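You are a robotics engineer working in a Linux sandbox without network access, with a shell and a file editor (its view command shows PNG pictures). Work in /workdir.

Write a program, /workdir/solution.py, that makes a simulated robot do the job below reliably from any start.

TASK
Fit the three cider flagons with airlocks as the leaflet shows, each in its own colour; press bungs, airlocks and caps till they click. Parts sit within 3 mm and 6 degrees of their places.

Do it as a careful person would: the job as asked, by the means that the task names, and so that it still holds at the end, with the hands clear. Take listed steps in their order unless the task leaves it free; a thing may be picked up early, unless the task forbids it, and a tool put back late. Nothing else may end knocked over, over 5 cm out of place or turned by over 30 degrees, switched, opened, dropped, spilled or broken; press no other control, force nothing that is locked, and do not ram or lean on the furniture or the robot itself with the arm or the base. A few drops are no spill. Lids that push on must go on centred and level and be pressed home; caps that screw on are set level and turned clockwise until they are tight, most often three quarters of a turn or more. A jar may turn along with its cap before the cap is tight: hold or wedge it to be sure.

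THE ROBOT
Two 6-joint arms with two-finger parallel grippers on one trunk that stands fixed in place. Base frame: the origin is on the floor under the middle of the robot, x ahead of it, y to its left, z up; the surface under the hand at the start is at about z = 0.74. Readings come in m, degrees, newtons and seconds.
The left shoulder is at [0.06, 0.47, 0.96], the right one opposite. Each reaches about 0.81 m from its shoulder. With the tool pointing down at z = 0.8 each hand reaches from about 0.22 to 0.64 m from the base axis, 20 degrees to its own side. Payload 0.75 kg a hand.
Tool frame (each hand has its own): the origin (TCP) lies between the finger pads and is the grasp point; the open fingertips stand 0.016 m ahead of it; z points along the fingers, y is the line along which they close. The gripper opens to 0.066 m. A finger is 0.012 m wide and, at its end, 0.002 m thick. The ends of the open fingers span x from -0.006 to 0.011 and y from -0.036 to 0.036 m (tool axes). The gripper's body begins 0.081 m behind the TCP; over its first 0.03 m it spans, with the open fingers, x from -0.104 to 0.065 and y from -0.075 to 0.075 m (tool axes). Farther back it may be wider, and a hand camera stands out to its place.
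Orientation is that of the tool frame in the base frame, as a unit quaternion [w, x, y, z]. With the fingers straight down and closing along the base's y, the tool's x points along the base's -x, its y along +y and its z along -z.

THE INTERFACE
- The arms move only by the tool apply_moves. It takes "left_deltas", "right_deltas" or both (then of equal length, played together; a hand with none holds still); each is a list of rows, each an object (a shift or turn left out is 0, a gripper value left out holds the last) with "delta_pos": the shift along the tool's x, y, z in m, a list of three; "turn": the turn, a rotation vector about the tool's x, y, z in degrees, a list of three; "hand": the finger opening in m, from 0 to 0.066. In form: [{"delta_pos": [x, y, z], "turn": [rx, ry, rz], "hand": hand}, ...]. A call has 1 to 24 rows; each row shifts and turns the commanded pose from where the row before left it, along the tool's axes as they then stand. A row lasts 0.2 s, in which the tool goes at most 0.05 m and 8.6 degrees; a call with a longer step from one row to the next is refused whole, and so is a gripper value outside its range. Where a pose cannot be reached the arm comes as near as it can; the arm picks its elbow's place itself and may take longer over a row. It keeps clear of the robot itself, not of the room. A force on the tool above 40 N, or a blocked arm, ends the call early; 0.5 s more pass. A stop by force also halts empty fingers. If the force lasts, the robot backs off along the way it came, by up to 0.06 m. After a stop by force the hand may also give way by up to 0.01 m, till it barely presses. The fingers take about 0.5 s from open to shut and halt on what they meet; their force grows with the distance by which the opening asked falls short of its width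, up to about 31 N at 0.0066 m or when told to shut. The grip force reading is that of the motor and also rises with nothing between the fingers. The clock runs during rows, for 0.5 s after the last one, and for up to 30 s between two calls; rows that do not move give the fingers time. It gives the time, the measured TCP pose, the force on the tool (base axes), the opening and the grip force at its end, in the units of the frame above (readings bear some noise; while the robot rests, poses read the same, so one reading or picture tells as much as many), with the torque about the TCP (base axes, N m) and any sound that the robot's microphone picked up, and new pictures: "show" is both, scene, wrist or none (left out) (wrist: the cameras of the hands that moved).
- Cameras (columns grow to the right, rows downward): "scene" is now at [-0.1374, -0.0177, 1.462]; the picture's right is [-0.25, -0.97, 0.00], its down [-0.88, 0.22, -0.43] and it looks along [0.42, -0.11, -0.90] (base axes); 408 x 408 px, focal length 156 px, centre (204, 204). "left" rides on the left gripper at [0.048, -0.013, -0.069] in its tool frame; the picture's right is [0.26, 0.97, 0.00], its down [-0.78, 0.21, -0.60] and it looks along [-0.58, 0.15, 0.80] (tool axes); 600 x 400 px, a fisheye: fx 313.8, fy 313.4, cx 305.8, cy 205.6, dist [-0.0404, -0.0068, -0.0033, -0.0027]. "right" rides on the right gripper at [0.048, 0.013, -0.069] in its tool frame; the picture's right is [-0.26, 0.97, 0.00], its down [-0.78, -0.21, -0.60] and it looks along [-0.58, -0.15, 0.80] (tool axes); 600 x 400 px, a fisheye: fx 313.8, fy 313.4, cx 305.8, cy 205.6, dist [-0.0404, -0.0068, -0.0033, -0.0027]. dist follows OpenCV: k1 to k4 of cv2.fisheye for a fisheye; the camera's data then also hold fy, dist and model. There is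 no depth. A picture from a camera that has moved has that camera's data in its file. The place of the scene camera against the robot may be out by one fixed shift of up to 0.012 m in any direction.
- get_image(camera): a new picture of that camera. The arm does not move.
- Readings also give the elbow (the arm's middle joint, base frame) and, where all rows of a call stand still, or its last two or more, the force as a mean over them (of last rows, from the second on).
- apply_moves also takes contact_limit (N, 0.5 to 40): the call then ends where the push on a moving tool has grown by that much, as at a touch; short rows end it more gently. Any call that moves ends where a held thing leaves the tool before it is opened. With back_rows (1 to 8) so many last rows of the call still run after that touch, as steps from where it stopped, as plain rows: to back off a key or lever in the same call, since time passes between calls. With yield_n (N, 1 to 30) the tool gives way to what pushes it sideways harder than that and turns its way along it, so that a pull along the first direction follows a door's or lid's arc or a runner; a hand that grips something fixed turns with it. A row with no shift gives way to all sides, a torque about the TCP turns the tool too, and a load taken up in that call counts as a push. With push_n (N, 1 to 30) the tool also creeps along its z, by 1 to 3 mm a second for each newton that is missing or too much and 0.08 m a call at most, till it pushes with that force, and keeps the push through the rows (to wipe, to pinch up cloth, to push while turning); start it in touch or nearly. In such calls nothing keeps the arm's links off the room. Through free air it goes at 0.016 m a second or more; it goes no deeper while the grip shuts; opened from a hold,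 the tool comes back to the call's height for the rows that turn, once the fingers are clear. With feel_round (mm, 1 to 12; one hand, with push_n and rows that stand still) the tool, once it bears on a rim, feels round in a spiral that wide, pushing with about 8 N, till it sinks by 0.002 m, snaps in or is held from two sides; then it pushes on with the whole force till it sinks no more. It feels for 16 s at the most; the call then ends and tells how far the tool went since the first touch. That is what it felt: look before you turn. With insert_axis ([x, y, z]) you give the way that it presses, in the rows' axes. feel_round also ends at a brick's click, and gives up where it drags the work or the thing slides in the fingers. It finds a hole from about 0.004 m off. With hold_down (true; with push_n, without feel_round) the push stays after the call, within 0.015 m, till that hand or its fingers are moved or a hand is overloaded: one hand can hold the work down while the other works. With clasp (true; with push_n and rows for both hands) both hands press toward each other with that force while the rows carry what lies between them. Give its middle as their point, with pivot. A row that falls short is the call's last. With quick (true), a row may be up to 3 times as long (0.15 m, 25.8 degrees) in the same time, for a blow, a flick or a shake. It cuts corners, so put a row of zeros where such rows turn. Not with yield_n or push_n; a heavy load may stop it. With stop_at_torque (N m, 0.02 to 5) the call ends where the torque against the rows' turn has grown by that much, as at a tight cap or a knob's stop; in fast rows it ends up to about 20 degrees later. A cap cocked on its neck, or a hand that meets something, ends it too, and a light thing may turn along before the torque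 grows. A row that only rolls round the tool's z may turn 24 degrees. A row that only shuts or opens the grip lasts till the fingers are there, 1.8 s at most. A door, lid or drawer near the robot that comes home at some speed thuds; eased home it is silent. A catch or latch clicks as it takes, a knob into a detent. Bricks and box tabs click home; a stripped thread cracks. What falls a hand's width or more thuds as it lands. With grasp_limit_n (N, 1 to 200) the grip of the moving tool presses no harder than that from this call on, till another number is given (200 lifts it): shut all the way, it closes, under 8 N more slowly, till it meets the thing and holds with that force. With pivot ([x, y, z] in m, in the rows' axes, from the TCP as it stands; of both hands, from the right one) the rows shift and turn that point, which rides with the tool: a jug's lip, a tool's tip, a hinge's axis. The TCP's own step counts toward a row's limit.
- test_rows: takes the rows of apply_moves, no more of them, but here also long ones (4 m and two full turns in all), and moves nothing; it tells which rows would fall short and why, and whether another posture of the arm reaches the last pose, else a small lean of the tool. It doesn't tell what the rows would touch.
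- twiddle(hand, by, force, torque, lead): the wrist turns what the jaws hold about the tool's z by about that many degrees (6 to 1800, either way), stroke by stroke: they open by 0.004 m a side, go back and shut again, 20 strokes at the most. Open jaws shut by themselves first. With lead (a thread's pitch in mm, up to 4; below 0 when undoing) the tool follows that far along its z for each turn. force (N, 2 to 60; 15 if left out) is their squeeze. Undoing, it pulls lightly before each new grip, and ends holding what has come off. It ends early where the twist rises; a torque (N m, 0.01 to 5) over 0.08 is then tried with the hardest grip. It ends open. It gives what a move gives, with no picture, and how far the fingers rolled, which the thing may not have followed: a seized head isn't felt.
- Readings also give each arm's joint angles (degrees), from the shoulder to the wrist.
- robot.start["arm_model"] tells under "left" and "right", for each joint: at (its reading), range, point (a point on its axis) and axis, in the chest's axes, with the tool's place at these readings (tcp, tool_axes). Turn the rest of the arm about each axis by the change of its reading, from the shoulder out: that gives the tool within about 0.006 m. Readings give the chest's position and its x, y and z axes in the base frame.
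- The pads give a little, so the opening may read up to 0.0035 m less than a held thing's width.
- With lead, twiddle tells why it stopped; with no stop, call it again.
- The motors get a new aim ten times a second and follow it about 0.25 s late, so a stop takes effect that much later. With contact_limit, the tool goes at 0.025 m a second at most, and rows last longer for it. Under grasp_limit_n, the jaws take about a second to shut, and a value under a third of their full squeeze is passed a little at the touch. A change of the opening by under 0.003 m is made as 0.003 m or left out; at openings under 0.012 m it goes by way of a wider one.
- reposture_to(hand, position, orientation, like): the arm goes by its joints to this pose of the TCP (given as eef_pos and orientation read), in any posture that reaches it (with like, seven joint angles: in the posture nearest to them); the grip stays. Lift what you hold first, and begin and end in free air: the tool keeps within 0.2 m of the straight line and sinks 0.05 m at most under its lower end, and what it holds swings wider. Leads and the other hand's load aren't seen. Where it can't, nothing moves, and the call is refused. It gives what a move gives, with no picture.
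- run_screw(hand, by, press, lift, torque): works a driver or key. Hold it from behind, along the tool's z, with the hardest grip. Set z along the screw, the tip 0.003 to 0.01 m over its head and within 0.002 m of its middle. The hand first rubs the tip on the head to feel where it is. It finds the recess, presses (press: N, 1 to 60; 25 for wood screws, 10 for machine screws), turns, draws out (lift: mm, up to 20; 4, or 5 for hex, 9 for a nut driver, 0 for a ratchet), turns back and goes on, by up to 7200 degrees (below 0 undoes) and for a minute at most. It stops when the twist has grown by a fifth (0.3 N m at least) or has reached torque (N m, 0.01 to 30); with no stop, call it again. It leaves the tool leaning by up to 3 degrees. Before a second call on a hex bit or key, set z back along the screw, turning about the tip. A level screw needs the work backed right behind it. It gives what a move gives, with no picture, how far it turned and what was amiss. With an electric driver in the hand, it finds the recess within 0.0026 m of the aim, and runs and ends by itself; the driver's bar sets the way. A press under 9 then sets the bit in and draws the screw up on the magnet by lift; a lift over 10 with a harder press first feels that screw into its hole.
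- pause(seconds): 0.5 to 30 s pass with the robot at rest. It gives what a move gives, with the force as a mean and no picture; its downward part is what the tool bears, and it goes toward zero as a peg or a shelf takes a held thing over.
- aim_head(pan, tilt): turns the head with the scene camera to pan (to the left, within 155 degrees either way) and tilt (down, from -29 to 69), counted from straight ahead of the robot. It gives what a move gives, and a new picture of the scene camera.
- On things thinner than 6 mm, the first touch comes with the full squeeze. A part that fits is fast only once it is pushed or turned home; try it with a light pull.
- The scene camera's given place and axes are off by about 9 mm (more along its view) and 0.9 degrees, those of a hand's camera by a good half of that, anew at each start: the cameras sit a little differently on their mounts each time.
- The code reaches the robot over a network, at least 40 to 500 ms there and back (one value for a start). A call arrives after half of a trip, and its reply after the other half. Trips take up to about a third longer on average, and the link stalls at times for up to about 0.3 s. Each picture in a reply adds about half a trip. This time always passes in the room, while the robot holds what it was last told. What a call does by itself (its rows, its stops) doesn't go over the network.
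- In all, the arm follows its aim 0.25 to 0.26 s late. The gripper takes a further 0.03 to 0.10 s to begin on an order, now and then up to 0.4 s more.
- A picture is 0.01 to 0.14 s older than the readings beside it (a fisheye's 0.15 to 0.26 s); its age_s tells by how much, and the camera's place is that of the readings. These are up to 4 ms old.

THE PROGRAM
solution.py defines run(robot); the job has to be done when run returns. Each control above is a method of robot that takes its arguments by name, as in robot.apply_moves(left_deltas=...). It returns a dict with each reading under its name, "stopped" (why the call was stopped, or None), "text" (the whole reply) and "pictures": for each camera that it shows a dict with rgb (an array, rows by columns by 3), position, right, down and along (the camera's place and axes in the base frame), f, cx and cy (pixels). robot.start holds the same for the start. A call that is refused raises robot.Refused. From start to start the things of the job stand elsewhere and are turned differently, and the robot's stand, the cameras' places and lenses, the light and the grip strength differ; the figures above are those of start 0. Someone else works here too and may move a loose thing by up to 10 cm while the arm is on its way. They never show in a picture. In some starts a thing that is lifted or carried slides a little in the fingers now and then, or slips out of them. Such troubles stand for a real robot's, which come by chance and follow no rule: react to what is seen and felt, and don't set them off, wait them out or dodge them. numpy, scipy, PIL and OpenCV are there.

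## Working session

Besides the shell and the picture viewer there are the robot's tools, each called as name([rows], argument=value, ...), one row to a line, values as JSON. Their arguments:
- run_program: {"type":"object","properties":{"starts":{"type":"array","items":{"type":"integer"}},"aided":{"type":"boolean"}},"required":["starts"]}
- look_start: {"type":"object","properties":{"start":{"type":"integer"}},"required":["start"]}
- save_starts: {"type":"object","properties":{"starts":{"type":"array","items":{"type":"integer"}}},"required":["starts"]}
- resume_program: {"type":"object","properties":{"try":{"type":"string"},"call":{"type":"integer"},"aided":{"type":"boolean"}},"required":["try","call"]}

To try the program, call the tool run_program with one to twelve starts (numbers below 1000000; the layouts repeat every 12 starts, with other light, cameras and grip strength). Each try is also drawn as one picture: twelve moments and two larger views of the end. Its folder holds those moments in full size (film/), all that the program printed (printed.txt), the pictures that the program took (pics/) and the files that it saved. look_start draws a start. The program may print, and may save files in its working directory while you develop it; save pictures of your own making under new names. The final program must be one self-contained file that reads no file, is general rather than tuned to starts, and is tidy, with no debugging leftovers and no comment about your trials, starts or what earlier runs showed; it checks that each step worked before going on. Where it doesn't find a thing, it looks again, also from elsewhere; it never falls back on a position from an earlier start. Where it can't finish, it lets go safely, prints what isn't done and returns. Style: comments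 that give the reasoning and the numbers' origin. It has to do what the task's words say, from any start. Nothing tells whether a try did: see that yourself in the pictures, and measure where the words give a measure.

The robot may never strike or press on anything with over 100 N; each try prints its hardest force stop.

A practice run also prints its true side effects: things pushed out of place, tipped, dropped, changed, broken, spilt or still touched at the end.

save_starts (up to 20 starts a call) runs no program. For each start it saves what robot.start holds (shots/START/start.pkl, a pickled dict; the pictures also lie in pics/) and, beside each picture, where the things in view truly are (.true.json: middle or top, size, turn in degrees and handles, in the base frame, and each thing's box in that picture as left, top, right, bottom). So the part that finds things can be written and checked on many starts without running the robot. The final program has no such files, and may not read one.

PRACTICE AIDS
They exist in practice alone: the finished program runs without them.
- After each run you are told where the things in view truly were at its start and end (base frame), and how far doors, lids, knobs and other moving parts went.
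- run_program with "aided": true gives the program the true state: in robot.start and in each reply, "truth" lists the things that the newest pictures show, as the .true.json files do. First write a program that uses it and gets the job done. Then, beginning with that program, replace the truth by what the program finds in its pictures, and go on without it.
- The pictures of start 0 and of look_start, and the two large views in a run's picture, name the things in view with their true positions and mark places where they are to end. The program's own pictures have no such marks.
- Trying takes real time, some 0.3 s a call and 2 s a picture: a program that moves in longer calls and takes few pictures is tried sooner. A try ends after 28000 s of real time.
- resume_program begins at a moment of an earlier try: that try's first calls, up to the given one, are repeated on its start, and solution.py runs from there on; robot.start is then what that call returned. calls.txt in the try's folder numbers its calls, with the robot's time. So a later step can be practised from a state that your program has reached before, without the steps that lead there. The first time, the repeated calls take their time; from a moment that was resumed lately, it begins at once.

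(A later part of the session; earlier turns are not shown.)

```bash
cd /workdir; cat src/60_job.py | tail -n +331
```

```text
                if off < within and now > height - 3 * MM:
                    break
            return row, off, now

        row = self.line_up(k, None)[0]
        arm.go(*above(size.release, [w for w in planned.way[::-1] if w[2] >= size.meets - size.release + 0.011]))
        row, off, height = hover(size.meets + 5 * MM, 2.5 * MM, row)
        # Bungs and stems have under 0.5 mm of play, less than the arm's scatter, and lead-ins of 3 mm in
        # all. The joints' friction keeps the arm from giving way to a lead-in, but a small circle frees them.
        # A cap gets none: some 3 N sideways on top of the tower lever the bung out of its click.
        circle = np.r_[1.2 * MM * heading(np.arange(0, 361, 60)), [np.zeros(3)]]
        # The hand is taken to be stuck where it stays this far above its aim, as it may also do by chance.
        for give in np.arange(2, 8) * MM:
            if height > size.meets - 1.5 * MM:
                height = size.meets + 1.5 * MM
                arm.settle(*above(height), 0.7 * MM)
            while height > size.release:
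                height = max(height - (3.5 * MM if height > size.meets - 11 * MM else 1), size.release)
                stuck = arm.go(*above(height), TOUCH)[2] > give
                if stuck and (part.kind == 'cap' or arm.go(*above(height, circle), TOUCH)[2] > give):
                    break
            row, off, height = self.line_up(k, row)
            if height < (size.meets + size.release) / 2 and off < 4 * MM:
                break
            if height > size.meets - 1.5 * MM or off > 4 * MM:
                arm.go(arm.pose()[0] + (size.meets + 3 * MM - height) * UP, arm.pose()[1], TOUCH)
                height = size.meets
        else:
            raise Setback('the %s did not go in' % part.name)
        # A bell has more play than it may end off its place, and lands up to 1 mm from where it is let go.
        if part.kind == 'bell' and (off > 0.8 * MM or height < size.release - 3 * MM):
            hover(size.release, 0.8 * MM, row)
        if part.kind in ('bung', 'airlock'):
            arm.ease()
        part.flagon, part.pos, part.axis, part.presses = k, self.world.seat(k, part.kind), UP, 0
        self.stance = self.stance._replace(tcp=arm.pose()[0], R=arm.pose()[1])
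        self.let_go(opening(self.hold.span))
        self.back_out()
        return True

    def see_fitted(self, view, part):
        """A part on its flagon, and how far it is from home (in the row's axes) and from upright."""
        pieces = pieces_of(part.kind, part.colour)
        row = self.see_row(view, part.flagon, part, others=[(pieces, self.world.seat(part.flagon, part.kind), np.eye(3))])
        home = row.pos + KINDS[part.kind].seat * row.R[:, 2]
        others = [(self.world.body(part.flagon, part)[0], row.pos, row.R)]
        found = measure(view, (pieces, home, row.R), doubt(1.5, 2), others)
        if found.quality < SURE:
            wide = measure(view, (pieces, home + KINDS[part.kind].meets / 3 * UP, row.R), doubt([4, 4, 8], 12), others)
            found = wide if wide.quality > found.quality + 0.1 else found
        return found, row.R.T @ (found.pos - home), angle(found.R[:, 2], row.R[:, 2])

    def check_fitted(self, part, aside, high, tilt):
        """A part that two pictures show beyond these limits (mm, mm, degrees) counts as loose again."""
        wrong, home = [], self.world.seat(part.flagon, part.kind)
        views = itertools.chain([self.arm.look()], itertools.islice(self.look_around([home]), 4))
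        for view in (v for v in views if v.inside(v.project(home - 0.03 * UP))):
            found, off, lean = self.see_fitted(view, part)
            if found.quality > FAINT:
                if norm(off[:2]) < aside * MM and off[2] < high * MM and lean < tilt:
                    return found, off[2]
                wrong.append(found)
                if len(wrong) == 2:
                    break
        if not wrong:
            part.lose()
            raise Setback('the %s is not on its flagon' % part.name)
        found = finest(wrong)
        part.flagon, part.pos, part.axis = None, found.pos, found.R[:, 2]
        raise Setback('the %s sits wrongly' % part.name)

    def owed(self, k):
        """Whether a joint of this flagon's tower has yet to click."""
        return self.link.snaps[k] - self.link.pops[k] < sum(p.flagon == k and p.kind in PRESS for p in self.world.parts)

    def bear_down(self, k, step, travel):
        """Push down by steps till flagon k owes no click. Bungs click at a reading of about 21 N,
        airlocks at 18 and caps at 12; the robot stops at 40."""
        arm = self.arm
        easy, floor, self.link.flagon = arm.aim, arm.pose()[0][2] - travel, k
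        for _ in range(int(56 / step)):
            if self.owed(k) and arm.force[2] < 28 and norm(arm.force) < 34 and arm.pose()[0][2] > floor:
                arm.push(-step * UP)
        arm.play(arm.rows([easy], 0.01))

    def press(self, part):
        """Press on a part's top with the fingertips."""
        k, stance = part.flagon, self.world.press_site(part).best()
        if stance is None:
            raise Impasse('the %s is out of reach for pressing' % part.name)
        arm, top = stance.arm, PRESS[part.kind][0]
        planned = self.world.seat(k, part.kind) + top * UP
        self.arrive(stance, stance.hold.span)
        # A first press straightens what has only begun to go on; what is still askew after it has jammed.
        found, high = self.check_fitted(part, *((3, 4, 7) if part.presses else (5, 9, 15)))
        if self.stance is None:
            self.arrive(stance, stance.hold.span)
            found, (*_, high), _ = self.see_fitted(arm.look(), part)
        if found.quality < FAINT:
            raise Setback('the %s is not to be made out from there' % part.name)
        stance = self.move_stance(planned, found.pos + top * found.R[:, 2], np.eye(3))
        arm.go(stance.tcp + stance.way[:0:-1], stance.R)
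        arm.settle(stance.tcp + 4 * MM * UP, stance.R, 1.2 * MM)
        self.link.flagon = k
        arm.go(stance.tcp - (np.clip(high, 0, 6 * MM) + MM) * UP, stance.R, TOUCH)
        part.presses += 1
        # The fingers drag sideways with up to half of their push, and some 5 N on top of the tower
        # lever the bung out of its click. So a cap gets no more than it needs.
        self.bear_down(k, 2.0 if part.kind == 'cap' else 3.5, 10 * MM)
        self.back_out()

    def press_by_sides(self, part):
        """A joint clicks only under a push on its own part, so one that is covered is pushed in a grip."""
        stance = self.world.side_site(part).best()
        if stance:
            arm, planned = stance.arm, self.world.seat(part.flagon, part.kind)
            self.arrive(stance, opening(stance.hold.span))
            found = self.see_fitted(arm.look(), part)[0]
            stance = self.move_stance(planned, found.pos if found.quality > FAINT else planned, np.eye(3))
            arm.go(stance.tcp + stance.way[:0:-1], stance.R)
            arm.settle(stance.tcp, stance.R)
            arm.grip(0)
            self.bear_down(part.flagon, 3.5, 6 * MM)
            arm.ease()
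            self.let_go(opening(stance.hold.span))
            self.back_out()

    def swing(self, end, pull, stance):
        """Slide one end of the carrier by its board, which is low enough not to tip it."""
        world, arm, planned = self.world, stance.arm, copy.copy(self.world)
        self.arrive(stance, opening(stance.hold.span))
        self.see_row(arm.look(), 1 + end, known=Fit(world.mouth(1 + end), world.axes, doubt([4, 4, 3], [0.5, 0.5, 1]), 0.0, 0))
        stance, before = self.move_stance(planned.row, world.row, world.axes @ planned.axes.T), copy.copy(world)
        arm.go(stance.tcp + stance.way[:0:-1], stance.R)
        arm.settle(stance.tcp, stance.R, 2 * MM)
        start, sign, done, force, lift = arm.pose()[0], np.sign(pull), 0.0, 6.0, 2.0
        try:
            if abs(arm.grip(0) - BOARD) > 4 * MM:
                raise Setback('the grip on the carrier failed')
            # It takes about 13 N, and the pads hold little more. A hand that merely trails its aim also
            # bears down and adds to that, so the force is fed forward, with as much lift as keeps it level.
            for _ in range(30):
                there = before.swung(end, done + sign * 7 * MM)
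                turn, way = there.axes @ before.axes.T, -sign * there.axes[:, 0]
                miss = arm.go(there.row + turn @ (start - before.row), turn @ stance.R, force * way + lift * UP) / MM
                more = np.clip(force - 0.5 * miss @ way, 0, 24) - force
                force, lift = force + more, np.clip(lift + 0.4 * more - 0.8 * miss[2], -5, 11)
                done = (start - arm.pose()[0]) @ before.axes[:, 0]
                if sign * done > abs(pull) - 4 * MM:
                    break
        finally:
            there = before.swung(end, done)
            world.row, world.axes = there.row, there.axes
            self.stance = self.move_stance(before.row, there.row, there.axes @ before.axes.T)._replace(tcp=arm.pose()[0])
            arm.ease()
            self.let_go(opening(stance.hold.span))
            self.find_row()

    # ---- the order of things
    def persist(self, what, act, tries=8):
        """Repeat act till it says that it is done."""
        for _ in range(tries):
            try:
                if act():
                    self.setbacks = 0
                    for arm in self.arms:
                        arm.shunned.clear()
                    return
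            except Setback as why:
                print('%s: %s' % (what, why))
                self.setbacks += 1
                self.recover()
        raise Impasse(what + ' failed')

    def recover(self):
        arm, part, aimed = self.arm, self.part, self.aimed
        if aimed:
            aimed.arm.shunned.append(aimed.arm.solve(aimed.tcp, aimed.R))
        with contextlib.suppress(Setback):
            if part and not self.holding():
                part.pos = np.r_[arm.pose()[0][:2], TABLE]
                part.lose()
                self.let_go(0.04 if self.stance else 0.066)
            self.back_out()

    def flagon_for(self, part):
        if part.colour in COLOURS:
            return self.world.colours.index(part.colour)
        taken = [p.flagon for p in self.world.parts if p.kind == part.kind]
        return next(k for k in (1, 0, 2) if k not in taken)

    def stage(self, part):
        """Move a part, before its turn, to where it will be easy to take."""
        def act():
            leg = None
            if self.part is None:
                self.search()
                leg = self.world.plan(part, self.flagon_for(part), True)
                if leg is None:
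                    return True
                self.take(part, leg.take)
            self.put_down(leg and leg.site)
            return True
        self.persist('moving the ' + part.name, act)

    def slide_to(self, goal):
        """Push the carrier till both ends are within 15 mm of where they are in that world."""
        def act():
            world = self.world
            pulls = {end: (world.row - goal.row + end * END * (world.axes - goal.axes)[:, 1]) @ goal.axes[:, 0] for end in (-1, 1)}
            # Two swings also walk the carrier some 20 mm along its row, toward the end that moves last.
            astray = (world.row - goal.row) @ goal.axes[:, 1]
            ends = sorted((end for end in pulls if abs(pulls[end]) > 0.015), key=lambda end: -end * astray)
            for end in ends:
                stance = world.handle(end, pulls[end])
                if stance:
                    return self.swing(end, pulls[end], stance)
            return not ends
        self.persist('sliding the carrier', act)

    def make_room(self, stuck):
        """Fetch parts that the hand can't get at, with the carrier slid forward for the while."""
        world = self.world
        for _ in range(3):
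            swings, clear = world.swings_for(stuck)
            goals = list(itertools.accumulate(swings, lambda w, swing: w.swung(*swing), initial=copy.copy(world)))
            world.kept += [w.carrier()._replace(radius=0.01) for w in goals]
            for part in clear:
                self.stage(part)
            for goal in goals[1:]:
                self.slide_to(goal)
            for part in sorted(stuck, key=world.trouble):
                self.stage(part)
            stuck = [p for p in stuck if world.trouble(p) > HARD]
            if not stuck:
                break
            for part in [p for p in world.loose() if p not in stuck and norm(p.pos - stuck[0].pos) < 0.1]:
                self.stage(part)
        self.slide_to(self.at_start)
        world.kept = []

    def prepare(self, kind):
        """Before the towers grow by this step, fetch what they would put out of reach."""
        world = self.world
        costs = {p: (world.trouble(p), world.trouble(p, kind)) for p in world.loose()}
        stuck = [p for p, (now, _) in costs.items() if now > HARD]
        if stuck:
            self.make_room(stuck)
        for part, (now, later) in costs.items():
            if part not in stuck and later > now + 4:
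                self.stage(part)

    def mount(self, part):
        world, tried = self.world, 0

        def act():
            nonlocal tried
            if part.flagon is None:
                k, leg = self.flagon_for(part), None
                if self.part is None:
                    self.search()
                    leg, tried = world.plan(part, k), 0
                    if leg is None:
                        return self.make_room([part])
                    self.take(part, leg.take)
                    if not leg.site.rise:
                        return self.put_down(leg.site)
                tried += 1
                if tried > 4 or not self.insert(k):
                    return self.put_down()
            if part.kind not in PRESS:
                self.check_fitted(part, 2.4 if part.kind == 'bell' else 3.5, 5, 8)
            elif self.owed(part.flagon) and part.presses < 4:
                self.press(part)
                for under in world.parts[:world.parts.index(part)]:
                    if under.flagon == part.flagon and under.kind in PRESS and self.link.pops[part.flagon] and self.owed(part.flagon):
                        self.press_by_sides(under)
                if self.owed(part.flagon):
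                    raise Setback('no click yet')
            return True
        self.persist('fitting the ' + part.name, act, 16)

    def work(self):
        self.survey()
        for kind in STEPS:
            self.prepare(kind)
            # The middle flagon comes first, while neither neighbour has grown.
            for k in (1, 0, 2):
                self.search()
                fitting = [p for p in self.world.loose() if p.kind == kind and self.flagon_for(p) == k]
                self.mount(min(fitting, key=lambda p: norm(p.pos - self.world.mouth(k))))

    def leave(self):
        """End with empty hands, clear of everything."""
        with contextlib.suppress(Setback, Impasse):
            self.recover()
            if self.part:
                self.put_down()
        with contextlib.suppress(Setback, Impasse):
            if self.at_start and self.part is None:
                self.slide_to(self.at_start)
        with contextlib.suppress(Setback):
            if self.arm:
                self.travel(self.arm, outlook(self.arm, *OUTLOOKS[0]))


def run(robot):
    job = Job(robot)
    try:
        job.work()
    except (Impasse, Setback, robot.Refused) as why:
        print('stopped:', why)
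    job.leave()
    undone = [p.name for p in job.world.parts if p.flagon is None]
    undone += ['a click on the %s flagon' % job.world.colours[k] for k in range(3) if job.owed(k)]
    print('not done: ' + ', '.join(undone) if undone else 'all three airlocks are fitted')
```

run_program(starts=[48,49,50,51,52,53,54,55,56,57,58,59], aided=true)

```text
start 48: the program ran to its end; ended at 1185 s after 607 calls; force stops 0; side effects: none; picture: runs/041_start48/film.png
truly, at the start (base frame, m): red neck ring middle [0.33, -0.066, 0.746], turned 128.0 degrees; float bell middle [0.3, -0.524, 0.761], turned 119.0 degrees; green neck ring middle [0.528, 0.039, 0.746], turned -149.0 degrees; float bell middle [0.256, -0.506, 0.761], turned -14.0 degrees; purple neck ring middle [0.263, -0.424, 0.746], turned -10.0 degrees; float bell middle [0.516, -0.701, 0.761], turned 3.0 degrees; red bung middle [0.499, -0.054, 0.753], turned -123.0 degrees; red airlock middle [0.528, -0.306, 0.757], turned -53.0 degrees; red dust cap middle [0.292, -0.618, 0.751], turned -7.0 degrees; green bung middle [0.569, -0.221, 0.753], turned 10.0 degrees; green airlock middle [0.514, -0.599, 0.757], turned -160.0 degrees; green dust cap middle [0.592, -0.408, 0.751], turned -29.0 degrees; purple bung middle [0.34, 0.169, 0.753], turned 45.0 degrees; purple airlock middle [0.46, -0.725, 0.757], turned -94.0 degrees; purple dust cap middle [0.298, -0.172, 0.751], turned -130.0 degrees; flagon carrier middle [0.4, -0.3, 0.81], turned -90.0 degrees
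truly, at the end (base frame, m): red neck ring middle [0.4, -0.19, 0.858], turned 165.0 degrees; float bell middle [0.4, -0.3, 0.932], turned 30.0 degrees; green neck ring middle [0.4, -0.299, 0.858], turned -112.0 degrees; float bell middle [0.399, -0.41, 0.932], turned -89.0 degrees; purple neck ring middle [0.399, -0.411, 0.858], turned -55.0 degrees; red bung middle [0.4, -0.19, 0.879], turned -129.0 degrees; red airlock middle [0.4, -0.19, 0.909], turned -160.0 degrees; red dust cap middle [0.4, -0.19, 0.948], turned -60.0 degrees; green bung middle [0.4, -0.3, 0.879], turned 12.0 degrees; green airlock middle [0.4, -0.3, 0.909], turned -172.0 degrees; green dust cap middle [0.4, -0.3, 0.948], turned -51.0 degrees; purple bung middle [0.4, -0.41, 0.879], turned 38.0 degrees; purple airlock middle [0.4, -0.41, 0.909], turned 167.0 degrees; purple dust cap middle [0.4, -0.41, 0.948], turned -79.0 degrees; airlock stand middle [0.395, -0.62, 0.753], turned -90.0 degrees

start 49: the program ran to its end; ended at 1252 s after 787 calls; force stops 0; side effects: none; picture: runs/041_start49/film.png
truly, at the start (base frame, m): red neck ring middle [0.334, 0.011, 0.746], turned 142.0 degrees; float bell middle [0.303, -0.546, 0.761], turned -2.0 degrees; green neck ring middle [0.54, 0.075, 0.746], turned 138.0 degrees; float bell middle [0.59, -0.256, 0.761], turned -161.0 degrees; purple neck ring middle [0.388, 0.161, 0.746], turned -54.0 degrees; float bell middle [0.286, -0.604, 0.761], turned -96.0 degrees; red bung middle [0.558, -0.089, 0.753], turned -50.0 degrees; red airlock middle [0.606, -0.433, 0.757], turned 21.0 degrees; red dust cap middle [0.641, -0.577, 0.751], turned 155.0 degrees; green bung middle [0.589, 0.168, 0.753], turned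 -10.0 degrees; green airlock middle [0.541, -0.466, 0.757], turned -94.0 degrees; green dust cap middle [0.3, -0.417, 0.751], turned -174.0 degrees; purple bung middle [0.306, 0.16, 0.753], turned 153.0 degrees; purple airlock middle [0.331, -0.257, 0.757], turned -5.0 degrees; purple dust cap middle [0.586, -0.173, 0.751], turned -101.0 degrees; flagon carrier middle [0.45, -0.2, 0.81], turned -90.0 degrees
truly, at the end (base frame, m): red neck ring middle [0.448, -0.089, 0.858], turned 155.0 degrees; float bell middle [0.449, -0.309, 0.932], turned -99.0 degrees; green neck ring middle [0.447, -0.198, 0.858], turned 21.0 degrees; float bell middle [0.448, -0.198, 0.932], turned -146.0 degrees; purple neck ring middle [0.45, -0.307, 0.858], turned 111.0 degrees; red bung middle [0.447, -0.088, 0.879], turned -94.0 degrees; red airlock middle [0.447, -0.088, 0.909], turned 135.0 degrees; red dust cap middle [0.447, -0.089, 0.949], turned -152.0 degrees; green bung middle [0.448, -0.198, 0.879], turned -139.0 degrees; green airlock middle [0.448, -0.198, 0.909], turned -116.0 degrees; green dust cap middle [0.448, -0.198, 0.948], turned 82.0 degrees; purple bung middle [0.449, -0.308, 0.879], turned 170.0 degrees; purple airlock middle [0.449, -0.308, 0.909], turned 164.0 degrees; purple dust cap middle [0.449, -0.308, 0.948], turned -139.0 degrees; airlock stand middle [0.417, -0.529, 0.753], turned -98.0 degrees

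start 50: the program ran to its end; ended at 1386 s after 749 calls; force stops 0; side effects: none; picture: runs/041_start50/film.png
truly, at the start (base frame, m): red neck ring middle [0.534, 0.217, 0.746], turned 115.0 degrees; float bell middle [0.587, -0.083, 0.761], turned -38.0 degrees; green neck ring middle [0.37, 0.222, 0.746], turned -85.0 degrees; float bell middle [0.538, -0.166, 0.761], turned 156.0 degrees; purple neck ring middle [0.373, 0.331, 0.746], turned -167.0 degrees; float bell middle [0.557, -0.541, 0.761], turned 138.0 degrees; red bung middle [0.641, 0.114, 0.753], turned -44.0 degrees; red airlock middle [0.316, -0.61, 0.757], turned -54.0 degrees; red dust cap middle [0.57, -0.464, 0.751], turned -29.0 degrees; green bung middle [0.504, 0.299, 0.753], turned -75.0 degrees; green airlock middle [0.664, -0.374, 0.757], turned 125.0 degrees; green dust cap middle [0.58, -0.334, 0.751], turned -67.0 degrees; purple bung middle [0.392, 0.136, 0.753], turned 136.0 degrees; purple airlock middle [0.342, -0.491, 0.757], turned -64.0 degrees; purple dust cap middle [0.319, -0.206, 0.751], turned -135.0 degrees; flagon carrier middle [0.45, -0.1, 0.81], turned -90.0 degrees
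truly, at the end (base frame, m): red neck ring middle [0.449, 0.01, 0.858], turned 100.0 degrees; float bell middle [0.45, -0.21, 0.932], turned -52.0 degrees; green neck ring middle [0.45, -0.101, 0.858], turned -26.0 degrees; float bell middle [0.45, -0.1, 0.932], turned 96.0 degrees; purple neck ring middle [0.449, -0.211, 0.858], turned 112.0 degrees; float bell middle [0.449, 0.01, 0.932], turned -109.0 degrees; red bung middle [0.45, 0.01, 0.879], turned -82.0 degrees; red airlock middle [0.45, 0.01, 0.909], turned -169.0 degrees; red dust cap middle [0.45, 0.01, 0.948], turned 73.0 degrees; green bung middle [0.45, -0.1, 0.879], turned -39.0 degrees; green airlock middle [0.45, -0.1, 0.909], turned -173.0 degrees; green dust cap middle [0.45, -0.1, 0.948], turned -37.0 degrees; purple bung middle [0.45, -0.21, 0.879], turned 42.0 degrees; purple airlock middle [0.45, -0.21, 0.909], turned -179.0 degrees; purple dust cap middle [0.45, -0.21, 0.948], turned -53.0 degrees; airlock stand middle [0.445, -0.42, 0.753], turned -90.0 degrees

start 51: the program ran to its end; ended at 1584 s after 907 calls; force stops 0; side effects: none; picture: runs/041_start51/film.png
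truly, at the start (base frame, m): red neck ring middle [0.426, 0.333, 0.746], turned -153.0 degrees; float bell middle [0.597, 0.116, 0.761], turned -147.0 degrees; green neck ring middle [0.699, 0.522, 0.746], turned -160.0 degrees; float bell middle [0.334, -0.317, 0.761], turned 166.0 degrees; purple neck ring middle [0.372, 0.111, 0.746], turned 154.0 degrees; float bell middle [0.345, -0.444, 0.761], turned 147.0 degrees; red bung middle [0.367, 0.423, 0.753], turned -63.0 degrees; red airlock middle [0.653, -0.371, 0.757], turned 67.0 degrees; red dust cap middle [0.646, -0.224, 0.751], turned 145.0 degrees; green bung middle [0.536, 0.354, 0.753], turned 67.0 degrees; green airlock middle [0.723, -0.2, 0.757], turned -58.0 degrees; green dust cap middle [0.618, -0.006, 0.751], turned -94.0 degrees; purple bung middle [0.377, 0.224, 0.753], turned 48.0 degrees; purple airlock middle [0.396, -0.176, 0.757], turned -9.0 degrees; purple dust cap middle [0.402, -0.095, 0.751], turned -3.0 degrees; flagon carrier middle [0.5, 0.05, 0.81], turned -90.0 degrees
truly, at the end (base frame, m): red neck ring middle [0.5, 0.169, 0.858], turned 117.0 degrees; float bell middle [0.497, 0.059, 0.932], turned -124.0 degrees; green neck ring middle [0.497, 0.059, 0.858], turned 157.0 degrees; float bell middle [0.495, -0.052, 0.932], turned 87.0 degrees; purple neck ring middle [0.494, -0.053, 0.858], turned 131.0 degrees; red bung middle [0.5, 0.168, 0.879], turned 163.0 degrees; red airlock middle [0.5, 0.168, 0.909], turned -146.0 degrees; red dust cap middle [0.5, 0.168, 0.948], turned 161.0 degrees; green bung middle [0.498, 0.058, 0.879], turned 1.0 degrees; green airlock middle [0.498, 0.058, 0.909], turned -119.0 degrees; green dust cap middle [0.498, 0.058, 0.949],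 turned -119.0 degrees; purple bung middle [0.496, -0.052, 0.879], turned -25.0 degrees; purple airlock middle [0.496, -0.052, 0.909], turned -168.0 degrees; purple dust cap middle [0.496, -0.052, 0.948], turned 143.0 degrees

start 52: the program ran to its end; ended at 1527 s after 883 calls; force stops 0; side effects: none; picture: runs/041_start52/film.png
truly, at the start (base frame, m): red neck ring middle [0.373, 0.087, 0.746], turned -84.0 degrees; float bell middle [0.385, -0.139, 0.761], turned 84.0 degrees; green neck ring middle [0.656, 0.262, 0.746], turned -32.0 degrees; float bell middle [0.335, -0.323, 0.761], turned -24.0 degrees; purple neck ring middle [0.357, 0.238, 0.746], turned 4.0 degrees; red bung middle [0.638, 0.401, 0.753], turned 2.0 degrees; red airlock middle [0.408, -0.435, 0.757], turned 130.0 degrees; red dust cap middle [0.397, -0.059, 0.751], turned -127.0 degrees; green bung middle [0.585, 0.185, 0.753], turned 83.0 degrees; green airlock middle [0.39, -0.31, 0.757], turned -87.0 degrees; green dust cap middle [0.66, -0.238, 0.751], turned -13.0 degrees; purple bung middle [0.491, 0.328, 0.753], turned 31.0 degrees; purple airlock middle [0.635, -0.009, 0.757], turned 123.0 degrees; purple dust cap middle [0.593, -0.309, 0.751], turned -14.0 degrees; flagon carrier middle [0.5, -0.05, 0.81], turned -90.0 degrees
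truly, at the end (base frame, m): red neck ring middle [0.494, 0.056, 0.858], turned -22.0 degrees; float bell middle [0.497, -0.055, 0.932], turned -170.0 degrees; green neck ring middle [0.497, -0.054, 0.858], turned -25.0 degrees; float bell middle [0.499, -0.164, 0.932], turned 96.0 degrees; purple neck ring middle [0.5, -0.165, 0.858], turned -79.0 degrees; red bung middle [0.494, 0.056, 0.879], turned -32.0 degrees; red airlock middle [0.494, 0.056, 0.909], turned -174.0 degrees; red dust cap middle [0.493, 0.055, 0.949], turned 141.0 degrees; green bung middle [0.497, -0.054, 0.879], turned 106.0 degrees; green airlock middle [0.497, -0.054, 0.909], turned -173.0 degrees; green dust cap middle [0.497, -0.054, 0.948], turned 8.0 degrees; purple bung middle [0.5, -0.164, 0.879], turned -37.0 degrees; purple airlock middle [0.5, -0.164, 0.909], turned -171.0 degrees; purple dust cap middle [0.5, -0.164, 0.948], turned 8.0 degrees

start 53: the program ran to its end; ended at 1082 s after 642 calls; force stops 0; side effects: none; picture: runs/041_start53/film.png
truly, at the start (base frame, m): red neck ring middle [0.316, 0.061, 0.746], turned 137.0 degrees; float bell middle [0.613, -0.13, 0.761], turned -65.0 degrees; green neck ring middle [0.469, 0.175, 0.746], turned -41.0 degrees; float bell middle [0.584, -0.297, 0.761], turned 159.0 degrees; purple neck ring middle [0.3, -0.055, 0.746], turned 87.0 degrees; float bell middle [0.613, -0.416, 0.761], turned 139.0 degrees; red bung middle [0.534, 0.392, 0.753], turned 140.0 degrees; red airlock middle [0.302, -0.136, 0.757], turned 135.0 degrees; red dust cap middle [0.539, -0.473, 0.751], turned -138.0 degrees; green bung middle [0.382, 0.357, 0.753], turned 147.0 degrees; green airlock middle [0.402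, -0.533, 0.757], turned 92.0 degrees; green dust cap middle [0.335, -0.34, 0.751], turned 99.0 degrees; purple bung middle [0.591, 0.177, 0.753], turned -147.0 degrees; purple airlock middle [0.329, -0.218, 0.757], turned -159.0 degrees; purple dust cap middle [0.31, -0.444, 0.751], turned 87.0 degrees; flagon carrier middle [0.45, -0.1, 0.81], turned -90.0 degrees
truly, at the end (base frame, m): red neck ring middle [0.449, 0.011, 0.858], turned 91.0 degrees; float bell middle [0.449, -0.1, 0.932], turned -61.0 degrees; green neck ring middle [0.449, -0.1, 0.858], turned -2.0 degrees; float bell middle [0.45, -0.211, 0.932], turned 174.0 degrees; purple neck ring middle [0.449, -0.21, 0.858], turned 78.0 degrees; red bung middle [0.45, 0.01, 0.879], turned 34.0 degrees; red airlock middle [0.45, 0.01, 0.909], turned -156.0 degrees; red dust cap middle [0.45, 0.01, 0.948], turned -40.0 degrees; green bung middle [0.45, -0.1, 0.879], turned 34.0 degrees; green airlock middle [0.45, -0.1, 0.909], turned -147.0 degrees; green dust cap middle [0.45, -0.1, 0.949], turned -126.0 degrees; purple bung middle [0.45, -0.21, 0.879], turned 164.0 degrees; purple airlock middle [0.45, -0.21, 0.909], turned -174.0 degrees; purple dust cap middle [0.45, -0.21, 0.948], turned -108.0 degrees; airlock stand middle [0.445, -0.42, 0.753], turned -90.0 degrees

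start 54: the program ran to its end; ended at 1533 s after 804 calls; force stops 0; side effects: none; picture: runs/041_start54/film.png
truly, at the start (base frame, m): red neck ring middle [0.358, 0.34, 0.746], turned 88.0 degrees; float bell middle [0.555, 0.114, 0.761], turned 91.0 degrees; green neck ring middle [0.508, 0.367, 0.746], turned -117.0 degrees; float bell middle [0.545, -0.407, 0.761], turned -145.0 degrees; purple neck ring middle [0.503, 0.252, 0.746], turned 171.0 degrees; float bell middle [0.309, -0.436, 0.761], turned 128.0 degrees; red bung middle [0.662, 0.248, 0.753], turned -132.0 degrees; red airlock middle [0.549, -0.014, 0.757], turned -34.0 degrees; red dust cap middle [0.338, -0.229, 0.751], turned -16.0 degrees; green bung middle [0.546, 0.449, 0.753], turned 147.0 degrees; green airlock middle [0.601, -0.312, 0.757], turned -115.0 degrees; green dust cap middle [0.359, -0.353, 0.751], turned 134.0 degrees; purple bung middle [0.388, 0.249, 0.753], turned 158.0 degrees; purple airlock middle [0.327, -0.072, 0.757], turned 126.0 degrees; purple dust cap middle [0.558, -0.089, 0.751], turned 56.0 degrees; flagon carrier middle [0.45, 0.0, 0.81], turned -90.0 degrees
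truly, at the end (base frame, m): red neck ring middle [0.447, 0.104, 0.858], turned -150.0 degrees; float bell middle [0.444, -0.005, 0.932], turned 129.0 degrees; green neck ring middle [0.445, -0.005, 0.858], turned 135.0 degrees; float bell middle [0.442, -0.116, 0.932], turned -108.0 degrees; purple neck ring middle [0.442, -0.114, 0.858], turned -159.0 degrees; red bung middle [0.448, 0.105, 0.879], turned -64.0 degrees; red airlock middle [0.448, 0.105, 0.909], turned -125.0 degrees; red dust cap middle [0.448, 0.105, 0.948], turned 73.0 degrees; green bung middle [0.445, -0.005, 0.879], turned 34.0 degrees; green airlock middle [0.445, -0.005, 0.91], turned -167.0 degrees; green dust cap middle [0.445, -0.005, 0.948], turned -101.0 degrees; purple bung middle [0.442, -0.115, 0.879], turned -159.0 degrees; purple airlock middle [0.442, -0.115, 0.909], turned 177.0 degrees; purple dust cap middle [0.442, -0.115, 0.948], turned 118.0 degrees

start 55: the program ran to its end; ended at 1563 s after 893 calls; force stops 0; side effects: none; picture: runs/041_start55/film.png
truly, at the start (base frame, m): red neck ring middle [0.362, 0.049, 0.746], turned 127.0 degrees; float bell middle [0.358, -0.227, 0.761], turned -16.0 degrees; green neck ring middle [0.441, 0.369, 0.746], turned -85.0 degrees; float bell middle [0.573, -0.353, 0.761], turned 98.0 degrees; purple neck ring middle [0.64, -0.035, 0.746], turned -56.0 degrees; float bell middle [0.668, -0.289, 0.761], turned 67.0 degrees; red bung middle [0.497, 0.272, 0.753], turned -34.0 degrees; red airlock middle [0.628, -0.165, 0.757], turned 34.0 degrees; red dust cap middle [0.354, -0.343, 0.751], turned -43.0 degrees; green bung middle [0.396, 0.22, 0.753], turned -61.0 degrees; green airlock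 middle [0.479, -0.154, 0.757], turned -3.0 degrees; green dust cap middle [0.58, -0.263, 0.751], turned 145.0 degrees; purple bung middle [0.356, 0.452, 0.753], turned 43.0 degrees; purple airlock middle [0.503, -0.421, 0.757], turned -173.0 degrees; purple dust cap middle [0.397, -0.136, 0.751], turned -69.0 degrees; flagon carrier middle [0.5, 0.05, 0.81], turned -90.0 degrees
truly, at the end (base frame, m): red neck ring middle [0.501, 0.166, 0.858], turned -119.0 degrees; float bell middle [0.498, 0.057, 0.932], turned 89.0 degrees; green neck ring middle [0.498, 0.058, 0.858], turned -1.0 degrees; purple neck ring middle [0.495, -0.053, 0.858], turned 119.0 degrees; float bell middle [0.496, -0.053, 0.932], turned 99.0 degrees; red bung middle [0.5, 0.167, 0.879], turned -3.0 degrees; red airlock middle [0.5, 0.167, 0.909], turned -167.0 degrees; red dust cap middle [0.5, 0.167, 0.948], turned 61.0 degrees; green bung middle [0.499, 0.057, 0.879], turned -144.0 degrees; green airlock middle [0.499, 0.057, 0.909], turned -169.0 degrees; green dust cap middle [0.499, 0.057, 0.949], turned 92.0 degrees; purple bung middle [0.497, -0.053, 0.879], turned 90.0 degrees; purple airlock middle [0.497, -0.053, 0.909], turned 176.0 degrees; purple dust cap middle [0.497, -0.053, 0.948], turned 3.0 degrees

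start 56: the program ran to its end; ended at 1141 s after 611 calls; force stops 0; side effects: none; picture: runs/041_start56/film.png
truly, at the start (base frame, m): red neck ring middle [0.427, 0.127, 0.746], turned 119.0 degrees; green neck ring middle [0.325, -0.011, 0.746], turned -5.0 degrees; float bell middle [0.606, -0.547, 0.761], turned 20.0 degrees; purple neck ring middle [0.453, 0.026, 0.746], turned 159.0 degrees; float bell middle [0.567, -0.501, 0.761], turned -37.0 degrees; red bung middle [0.42, 0.263, 0.753], turned 153.0 degrees; red airlock middle [0.536, -0.745, 0.757], turned -76.0 degrees; red dust cap middle [0.59, -0.405, 0.751], turned -48.0 degrees; green bung middle [0.349, -0.136, 0.753], turned 27.0 degrees; green airlock middle [0.514, -0.458, 0.757], turned 47.0 degrees; green dust cap middle [0.331, -0.486, 0.751], turned -172.0 degrees; purple bung middle [0.573, -0.248, 0.753], turned 99.0 degrees; purple airlock middle [0.294, -0.251, 0.757], turned -109.0 degrees; purple dust cap middle [0.365, -0.729, 0.751], turned 62.0 degrees; flagon carrier middle [0.45, -0.25, 0.81], turned -90.0 degrees
truly, at the end (base frame, m): red neck ring middle [0.449, -0.14, 0.858], turned 51.0 degrees; green neck ring middle [0.449, -0.251, 0.858], turned -35.0 degrees; float bell middle [0.451, -0.36, 0.932], turned 49.0 degrees; purple neck ring middle [0.45, -0.36, 0.858], turned 150.0 degrees; float bell middle [0.449, -0.251, 0.932], turned 0.0 degrees; red bung middle [0.45, -0.14, 0.879], turned -161.0 degrees; red dust cap middle [0.45, -0.14, 0.948], turned -11.0 degrees; green bung middle [0.45, -0.25, 0.879], turned 41.0 degrees; green airlock middle [0.45, -0.25, 0.909], turned 75.0 degrees; green dust cap middle [0.45,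 -0.25, 0.948], turned -8.0 degrees; purple bung middle [0.45, -0.36, 0.879], turned -22.0 degrees; purple airlock middle [0.45, -0.36, 0.909], turned -179.0 degrees; purple dust cap middle [0.45, -0.36, 0.948], turned -155.0 degrees; airlock stand middle [0.445, -0.57, 0.753], turned -90.0 degrees

start 57: the program ran to its end; ended at 557 s after 315 calls; force stops 0; side effects: none; picture: runs/041_start57/film.png
truly, at the start (base frame, m): red neck ring middle [0.352, 0.252, 0.746], turned 66.0 degrees; float bell middle [0.629, -0.216, 0.761], turned -99.0 degrees; green neck ring middle [0.374, 0.108, 0.746], turned -63.0 degrees; float bell middle [0.349, -0.352, 0.761], turned 122.0 degrees; purple neck ring middle [0.531, 0.272, 0.746], turned -63.0 degrees; float bell middle [0.364, -0.569, 0.761], turned -164.0 degrees; red bung middle [0.623, 0.136, 0.753], turned -56.0 degrees; red airlock middle [0.647, -0.596, 0.757], turned 76.0 degrees; red dust cap middle [0.741, -0.356, 0.751], turned -39.0 degrees; green bung middle [0.344, -0.087, 0.753], turned -116.0 degrees; green airlock middle [0.592, -0.484, 0.757], turned -156.0 degrees; green dust cap middle [0.513, -0.629, 0.751], turned -18.0 degrees; purple bung middle [0.708, 0.256, 0.753], turned 167.0 degrees; purple airlock middle [0.626, -0.05, 0.757], turned -51.0 degrees; purple dust cap middle [0.399, -0.222, 0.751], turned 59.0 degrees; flagon carrier middle [0.5, -0.15, 0.81], turned -90.0 degrees
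truly, at the end (base frame, m): red neck ring middle [0.494, -0.038, 0.858], turned 112.0 degrees; float bell middle [0.629, -0.216, 0.761], turned -99.0 degrees; green neck ring middle [0.496, -0.15, 0.858], turned -116.0 degrees; float bell middle [0.349, -0.352, 0.761], turned 122.0 degrees; purple neck ring middle [0.497, -0.26, 0.858], turned -131.0 degrees; float bell middle [0.364, -0.569, 0.761], turned -164.0 degrees; red bung middle [0.623, 0.136, 0.753], turned -56.0 degrees; red airlock middle [0.647, -0.596, 0.757], turned 76.0 degrees; red dust cap middle [0.741, -0.356, 0.751], turned -39.0 degrees; green bung middle [0.496, -0.149, 0.879], turned -85.0 degrees; green airlock middle [0.592, -0.484, 0.757], turned -156.0 degrees; green dust cap middle [0.513, -0.629, 0.751], turned -18.0 degrees; purple bung middle [0.772, 0.287, 0.753], turned -155.0 degrees; purple airlock middle [0.383, -0.443, 0.757], turned 30.0 degrees; purple dust cap middle [0.345, -0.196, 0.751], turned -1.0 degrees; airlock stand middle [0.495, -0.47, 0.753], turned -90.0 degrees

start 58: the program ran to its end; ended at 1201 s after 732 calls; force stops 0; side effects: none; picture: runs/041_start58/film.png
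truly, at the start (base frame, m): red neck ring middle [0.323, 0.224, 0.746], turned -134.0 degrees; float bell middle [0.487, -0.455, 0.761], turned 157.0 degrees; green neck ring middle [0.298, 0.382, 0.746], turned -79.0 degrees; float bell middle [0.551, -0.346, 0.761], turned 14.0 degrees; purple neck ring middle [0.572, 0.001, 0.746], turned -2.0 degrees; float bell middle [0.373, -0.29, 0.761], turned 46.0 degrees; red bung middle [0.667, 0.357, 0.753], turned 133.0 degrees; red airlock middle [0.574, -0.102, 0.757], turned 75.0 degrees; red dust cap middle [0.553, -0.228, 0.751], turned 126.0 degrees; green bung middle [0.569, 0.287, 0.753], turned 155.0 degrees; green airlock middle [0.577, -0.433, 0.757], turned -64.0 degrees; green dust cap middle [0.675, -0.234, 0.751], turned 1.0 degrees; purple bung middle [0.558, 0.212, 0.753], turned -36.0 degrees; purple airlock middle [0.304, -0.254, 0.757], turned -177.0 degrees; purple dust cap middle [0.33, -0.094, 0.751], turned -157.0 degrees; flagon carrier middle [0.45, 0.0, 0.81], turned -90.0 degrees
truly, at the end (base frame, m): red neck ring middle [0.443, 0.118, 0.858], turned 121.0 degrees; green neck ring middle [0.445, 0.007, 0.858], turned 121.0 degrees; float bell middle [0.448, -0.103, 0.932], turned 56.0 degrees; purple neck ring middle [0.447, -0.104, 0.858], turned 65.0 degrees; float bell middle [0.445, 0.006, 0.932], turned 152.0 degrees; red bung middle [0.445, 0.117, 0.879], turned 89.0 degrees; red airlock middle [0.445, 0.117, 0.909], turned -148.0 degrees; red dust cap middle [0.445, 0.117, 0.948], turned 94.0 degrees; green bung middle [0.447, 0.007, 0.879], turned 94.0 degrees; green airlock middle [0.447, 0.007, 0.909], turned -156.0 degrees; green dust cap middle [0.446, 0.007, 0.949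], turned 38.0 degrees; purple bung middle [0.448, -0.103, 0.879], turned -6.0 degrees; purple airlock middle [0.448, -0.103, 0.909], turned -148.0 degrees; purple dust cap middle [0.448, -0.103, 0.948], turned -60.0 degrees

start 59: the program ran to its end; ended at 1200 s after 639 calls; force stops 0; side effects: none; picture: runs/041_start59/film.png
truly, at the start (base frame, m): red neck ring middle [0.287, -0.126, 0.746], turned -15.0 degrees; float bell middle [0.392, -0.728, 0.761], turned -9.0 degrees; green neck ring middle [0.252, 0.121, 0.746], turned -87.0 degrees; float bell middle [0.293, -0.493, 0.761], turned 117.0 degrees; purple neck ring middle [0.581, 0.011, 0.746], turned 133.0 degrees; float bell middle [0.333, -0.615, 0.761], turned -2.0 degrees; red bung middle [0.549, 0.207, 0.753], turned -129.0 degrees; red airlock middle [0.55, -0.412, 0.757], turned -174.0 degrees; red dust cap middle [0.317, -0.763, 0.751], turned 18.0 degrees; green bung middle [0.563, -0.156, 0.753], turned 74.0 degrees; green airlock middle [0.52, -0.52, 0.757], turned -60.0 degrees; green dust cap middle [0.554, -0.615, 0.751], turned 141.0 degrees; purple bung middle [0.542, -0.243, 0.753], turned 58.0 degrees; purple airlock middle [0.29, -0.377, 0.757], turned 114.0 degrees; purple dust cap middle [0.511, -0.334, 0.751], turned 13.0 degrees; flagon carrier middle [0.4, -0.25, 0.81], turned -90.0 degrees
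truly, at the end (base frame, m): red neck ring middle [0.4, -0.141, 0.858], turned 44.0 degrees; float bell middle [0.4, -0.14, 0.932], turned 142.0 degrees; green neck ring middle [0.399, -0.25, 0.858], turned 123.0 degrees; float bell middle [0.4, -0.251, 0.932], turned -78.0 degrees; purple neck ring middle [0.4, -0.361, 0.858], turned 51.0 degrees; float bell middle [0.4, -0.36, 0.932], turned 162.0 degrees; red bung middle [0.4, -0.14, 0.879], turned -98.0 degrees; red airlock middle [0.4, -0.14, 0.909], turned -173.0 degrees; red dust cap middle [0.4, -0.14, 0.948], turned -147.0 degrees; green bung middle [0.4, -0.25, 0.879], turned 51.0 degrees; green airlock middle [0.4, -0.25, 0.909], turned -163.0 degrees; green dust cap middle [0.4, -0.25, 0.948], turned -144.0 degrees; purple bung middle [0.4, -0.36, 0.879], turned 41.0 degrees; purple airlock middle [0.4, -0.36, 0.909], turned -176.0 degrees; purple dust cap middle [0.4, -0.36, 0.948], turned -115.0 degrees; airlock stand middle [0.395, -0.57, 0.753], turned -90.0 degrees
```

```bash
cd /workdir; for s in 48 49 50 51 52 53 54 55 56 57 58 59; do echo "== $s"; grep -E "PRINT|Trace|!!|press_by" runs/041_start$s/log.txt | grep -v '!! snap None' | cut -c1-170; done
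```

```text
== 48
106 PRINT fitting the red ring: the red ring has been moved
607 PRINT all three airlocks are fitted
== 49
747   !! pop None 
787 PRINT all three airlocks are fitted
== 50
745   !! snap, pop None 
749 PRINT all three airlocks are fitted
== 51
100 PRINT moving the green cap: the green cap is not where it was
786   !! snap, pop None 
797 press_by_sides purple bung clock 1393.9
823 press_by_sides purple airlock clock 1432.6
838   !! pop None 
907 PRINT all three airlocks are fitted
== 52
49 PRINT moving the red ring: the red ring has been moved
883 PRINT all three airlocks are fitted
== 53
642 PRINT all three airlocks are fitted
== 54
687   !! snap, pop None 
727   !! pop None 
804 PRINT all three airlocks are fitted
== 55
788   !! snap, pop None 
798 press_by_sides purple bung clock 1402.9
893 PRINT all three airlocks are fitted
== 56
225 PRINT fitting the red bung: the red bung has been moved
282 PRINT fitting the green airlock: the green airlock is not to be made out in the fingers
352 PRINT fitting the red airlock: the red airlock has been moved
539   !! pop None 
611 PRINT all three airlocks are fitted
== 57
314 PRINT fitting the purple bung: the purple bung has been moved
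314 PRINT stopped: fitting the purple bung failed
315 PRINT not done: red bung, purple bung, red airlock, green airlock, purple airlock, white bell, white bell, white bell, red cap, green cap, purple cap
== 58
444 PRINT fitting the red airlock: something is in the way
728   !! snap, pop None 
732 PRINT all three airlocks are fitted
== 59
282 PRINT fitting the green airlock: the green airlock is not to be made out in the fingers
635   !! snap, pop None 
639 PRINT all three airlocks are fitted
```

```bash
cd /workdir; awk '$1>=255' runs/041_start57/log.txt | cut -c1-220
```

```text
255        go8 z 891.7 miss [-1.2  0.8  2.4] F [ 14.2 -13.6  -1.4] 
256      v52 see_held red ring q 0.89 n 161 moved [-0. -0.  0.] 0.2° est-true [4.9 7.  3.2] ttilt 0
256      v52 see_row brown flagon q 0.84 n 255 moved [-0.  -0.2  0.2] 0.2° est-true [5.1 6.1 3.3] ttilt 0
256    line_up off 1.6 in 10.1
257        go1 z 890.7 miss [ 0.5 -0.1  1.6] F [-12.9  16.1  -1.8] 
258        go1 z 880.3 miss [-0.7  1.3  1.2] F [ 2.8 -3.6  4.1] 
259      v53 see_held red ring q 0.85 n 110 moved [ 0.1 -0.  -0.2] 0.3° est-true [4.5 6.3 3.1] ttilt 0
259      v53 see_row brown flagon q 0.78 n 260 moved [ 0.   0.1 -0.2] 0.2° est-true [5.1 6.2 3.1] ttilt 0
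259    line_up off 1.4 in 23.0
262      v54 see_row brown flagon q 0.90 n 314 moved [-0.4  0.4  3.4] 0.1° est-true [4.7 6.5 3.4] ttilt 0
262      v54 see_fitted red ring q 0.79 n 92 moved [-0.4  0.6 -0.8] 1.2° est-true [4.5 6.1 2.6] ttilt 0
262 prepare bung clock 443.9
262 take green bung [349.5 -83.9 753. ] clock 443.9
262 arrive right lean 10 roll 0 cost 0.1 q [ 58  38  93 -17  45  53] clock 443.9
267      v55 see_loose green bung q 0.97 n 141 moved [-0.6  2.3  0.3] 0.3° est-true [4.9 5.4 0.3] ttilt 0
268        go5 z 793.8 miss [-0.5 -1.7 -0.8] F [0.  1.1 3.4] 
269      v56 see_loose green bung q 0.96 n 152 moved [-0.4 -0.1  0.5] 0.2° est-true [4.5 5.3 0.5] ttilt 0
270        go1 z 784.1 miss [-1.1 -1.3 -2.1] F [-6.6 -8.4  3.5] 
271        go1 z 784.1 miss [-0.9 -0.7 -1.7] F [-0.8  0.5 -6.2] 
272        go1 z 784.1 miss [ 0.6 -0.5  0.4] F [ 1.2  2.3 -5.5] 
273        go1 z 774.2 miss [ 2.3 -1.1  0.5] F [-5.  -7.3  3.4] 
274        go1 z 774.2 miss [ 1.5 -0.2  0.3] F [ 0.4 -0.2 -0.4] 
275        go1 z 774.2 miss [ 0.9 -0.5 -0.1] F [ 4.9  7.8 -0.6] 
276        grip 31.2 18.0
278      v57 see_held green bung q 0.94 n 135 moved [ 0.7 -0.2 -0.5] 1.1° est-true [ 4.7  5.1 -0.3] ttilt 1
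278 insert 1 clock 474.8
278 arrive right lean 9 roll -0 cost 0.0 q [39 36 67 -6 69 -4] clock 474.8
280      v58 see_held green bung q 0.85 n 125 moved [-0.1 -0.  -0. ] 1.3° est-true [5.4 8.4 0.6] ttilt 1
280      v58 see_row brown flagon q 0.93 n 520 moved [-0.7  0.1  1.8] 0.3° est-true [4.6 6.7 1.8] ttilt 0
280    line_up off 1.4 in -48.9
281        go5 z 928.1 miss [-1.3  0.3  0.7] F [1.8 2.4 3.5] 
282        go1 z 921.1 miss [-0.4  0.1 -0.5] F [-2.3 -1.3  2. ] 
283      v59 see_held green bung q 0.83 n 122 moved [-0.5 -0.3  0.6] 0.8° est-true [4.7 7.5 1.6] ttilt 0
283      v59 see_row brown flagon q 0.88 n 303 moved [-0.4 -0.2  0.3] 0.1° est-true [4.2 6.5 2.1] ttilt 0
283    line_up off 0.2 in -4.5
284        go1 z 917.3 miss [-0.6 -0.6  0.1] F [-10.7  -7.7  -0.9] 
285        go1 z 917.3 miss [-0.2 -0.2 -0.7] F [-13.4  -8.4  -1.8] 
286        go1 z 917.3 miss [ 0.1 -0.3 -0.5] F [13.6 11.6  0.7] 
287        go1 z 913.8 miss [ 0.8  0.  -0.4] F [-0.8 -0.3  3.1] 
288        go1 z 910.3 miss [0.9 0.6 2.3] F [4.9 4.4 2.5] 
289        go8 z 910.3 miss [1.  0.8 0.7] F [11.9  9.6 -1. ] 
290        go1 z 906.8 miss [1.1 1.  3.1] F [10.1 10.   1.3] 
291        go8 z 906.8 miss [-0.5  0.2 -0.2] F [12.3  8.1 -3.1] 
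292        go1 z 905.8 miss [-0.2 -0.1  0.8] F [-10.   -8.   -0.1] 
293      v60 see_held green bung q 0.79 n 111 moved [-0.2 -0.1  0.2] 1.3° est-true [4.1 7.4 2.1] ttilt 0
293      v60 see_row brown flagon q 0.92 n 268 moved [0.1 0.2 0.3] 0.3° est-true [4.3 6.7 2.4] ttilt 0
293    line_up off 0.6 in 9.3
296 press green bung clock 501.0
296 arrive right lean 10 roll 0 cost 0.0 q [38 36 66 -6 69 -4] clock 501.0
299      v61 see_row brown flagon q 0.93 n 440 moved [ 0.3 -0.   1.9] 0.4° est-true [4.7 6.7 1.9] ttilt 0
299      v61 see_fitted green bung q 0.66 n 96 moved [-0.1  0.3  0.6] 0.3° est-true [5.6 6.9 1.4] ttilt 0
299      v61 see_fitted green bung q 0.66 n 97 moved [-0.2  0.3 -4. ] 0.7° est-true [5.5 7.  1.5] ttilt 0
300        go6 z 923.4 miss [0.1 1.1 1.4] F [2.3 2.9 3.7] 
301        go1 z 917.4 miss [1.4 0.4 0.5] F [1.6 3.  4.2] 
302        go1 z 917.4 miss [-0.5 -0.6 -0.3] F [13.7 10.8 -0.1] 
303        go1 z 911.9 miss [-0.   0.6  0.8] F [-1.7 -1.3  3.9] 
304        push [ 504.2 -138.8  912.3] F [ 7.3  5.7 14. ]
305        push [ 504.1 -138.7  912.3] F [ 5.6  3.6 15.4]
306        push [ 503.9 -138.9  912.4] F [-2.  -2.2 14. ]
307        push [ 503.7 -139.1  912.4] F [-1.4 -2.7 15.5]
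308   !! snap None 
308        push [ 504.1 -139.4  911.2] F [ 7.5  4.7 21.1]
310 take purple bung [712.5 264.  753. ] clock 519.0
310 arrive left lean 35 roll 0 cost 0.3 q [-14  64  47 -22  39  36] clock 519.0
314      v62 see_loose purple bung q 0.06 n 10 moved [ 2.5  6.6 -0.5] 0.2° est-true [-57.  -16.4  -0.5] ttilt 0
314      v62 see_loose purple bung q 0.97 n 167 moved [ 0. -0. -0.] 0.0° est-true [ 4.2 10.   3. ] ttilt 0
314      v62 see_loose purple bung q 0.08 n 13 moved [-0.1  4.1 -0.1] 2.8° est-true [-57.1 -12.4  -0.6] ttilt 0
314 PRINT fitting the purple bung: the purple bung has been moved
314 PRINT stopped: fitting the purple bung failed
315 PRINT not done: red bung, purple bung, red airlock, green airlock, purple airlock, white bell, white bell, white bell, red cap, green cap, purple cap
315 real time 653.4662885665894
```

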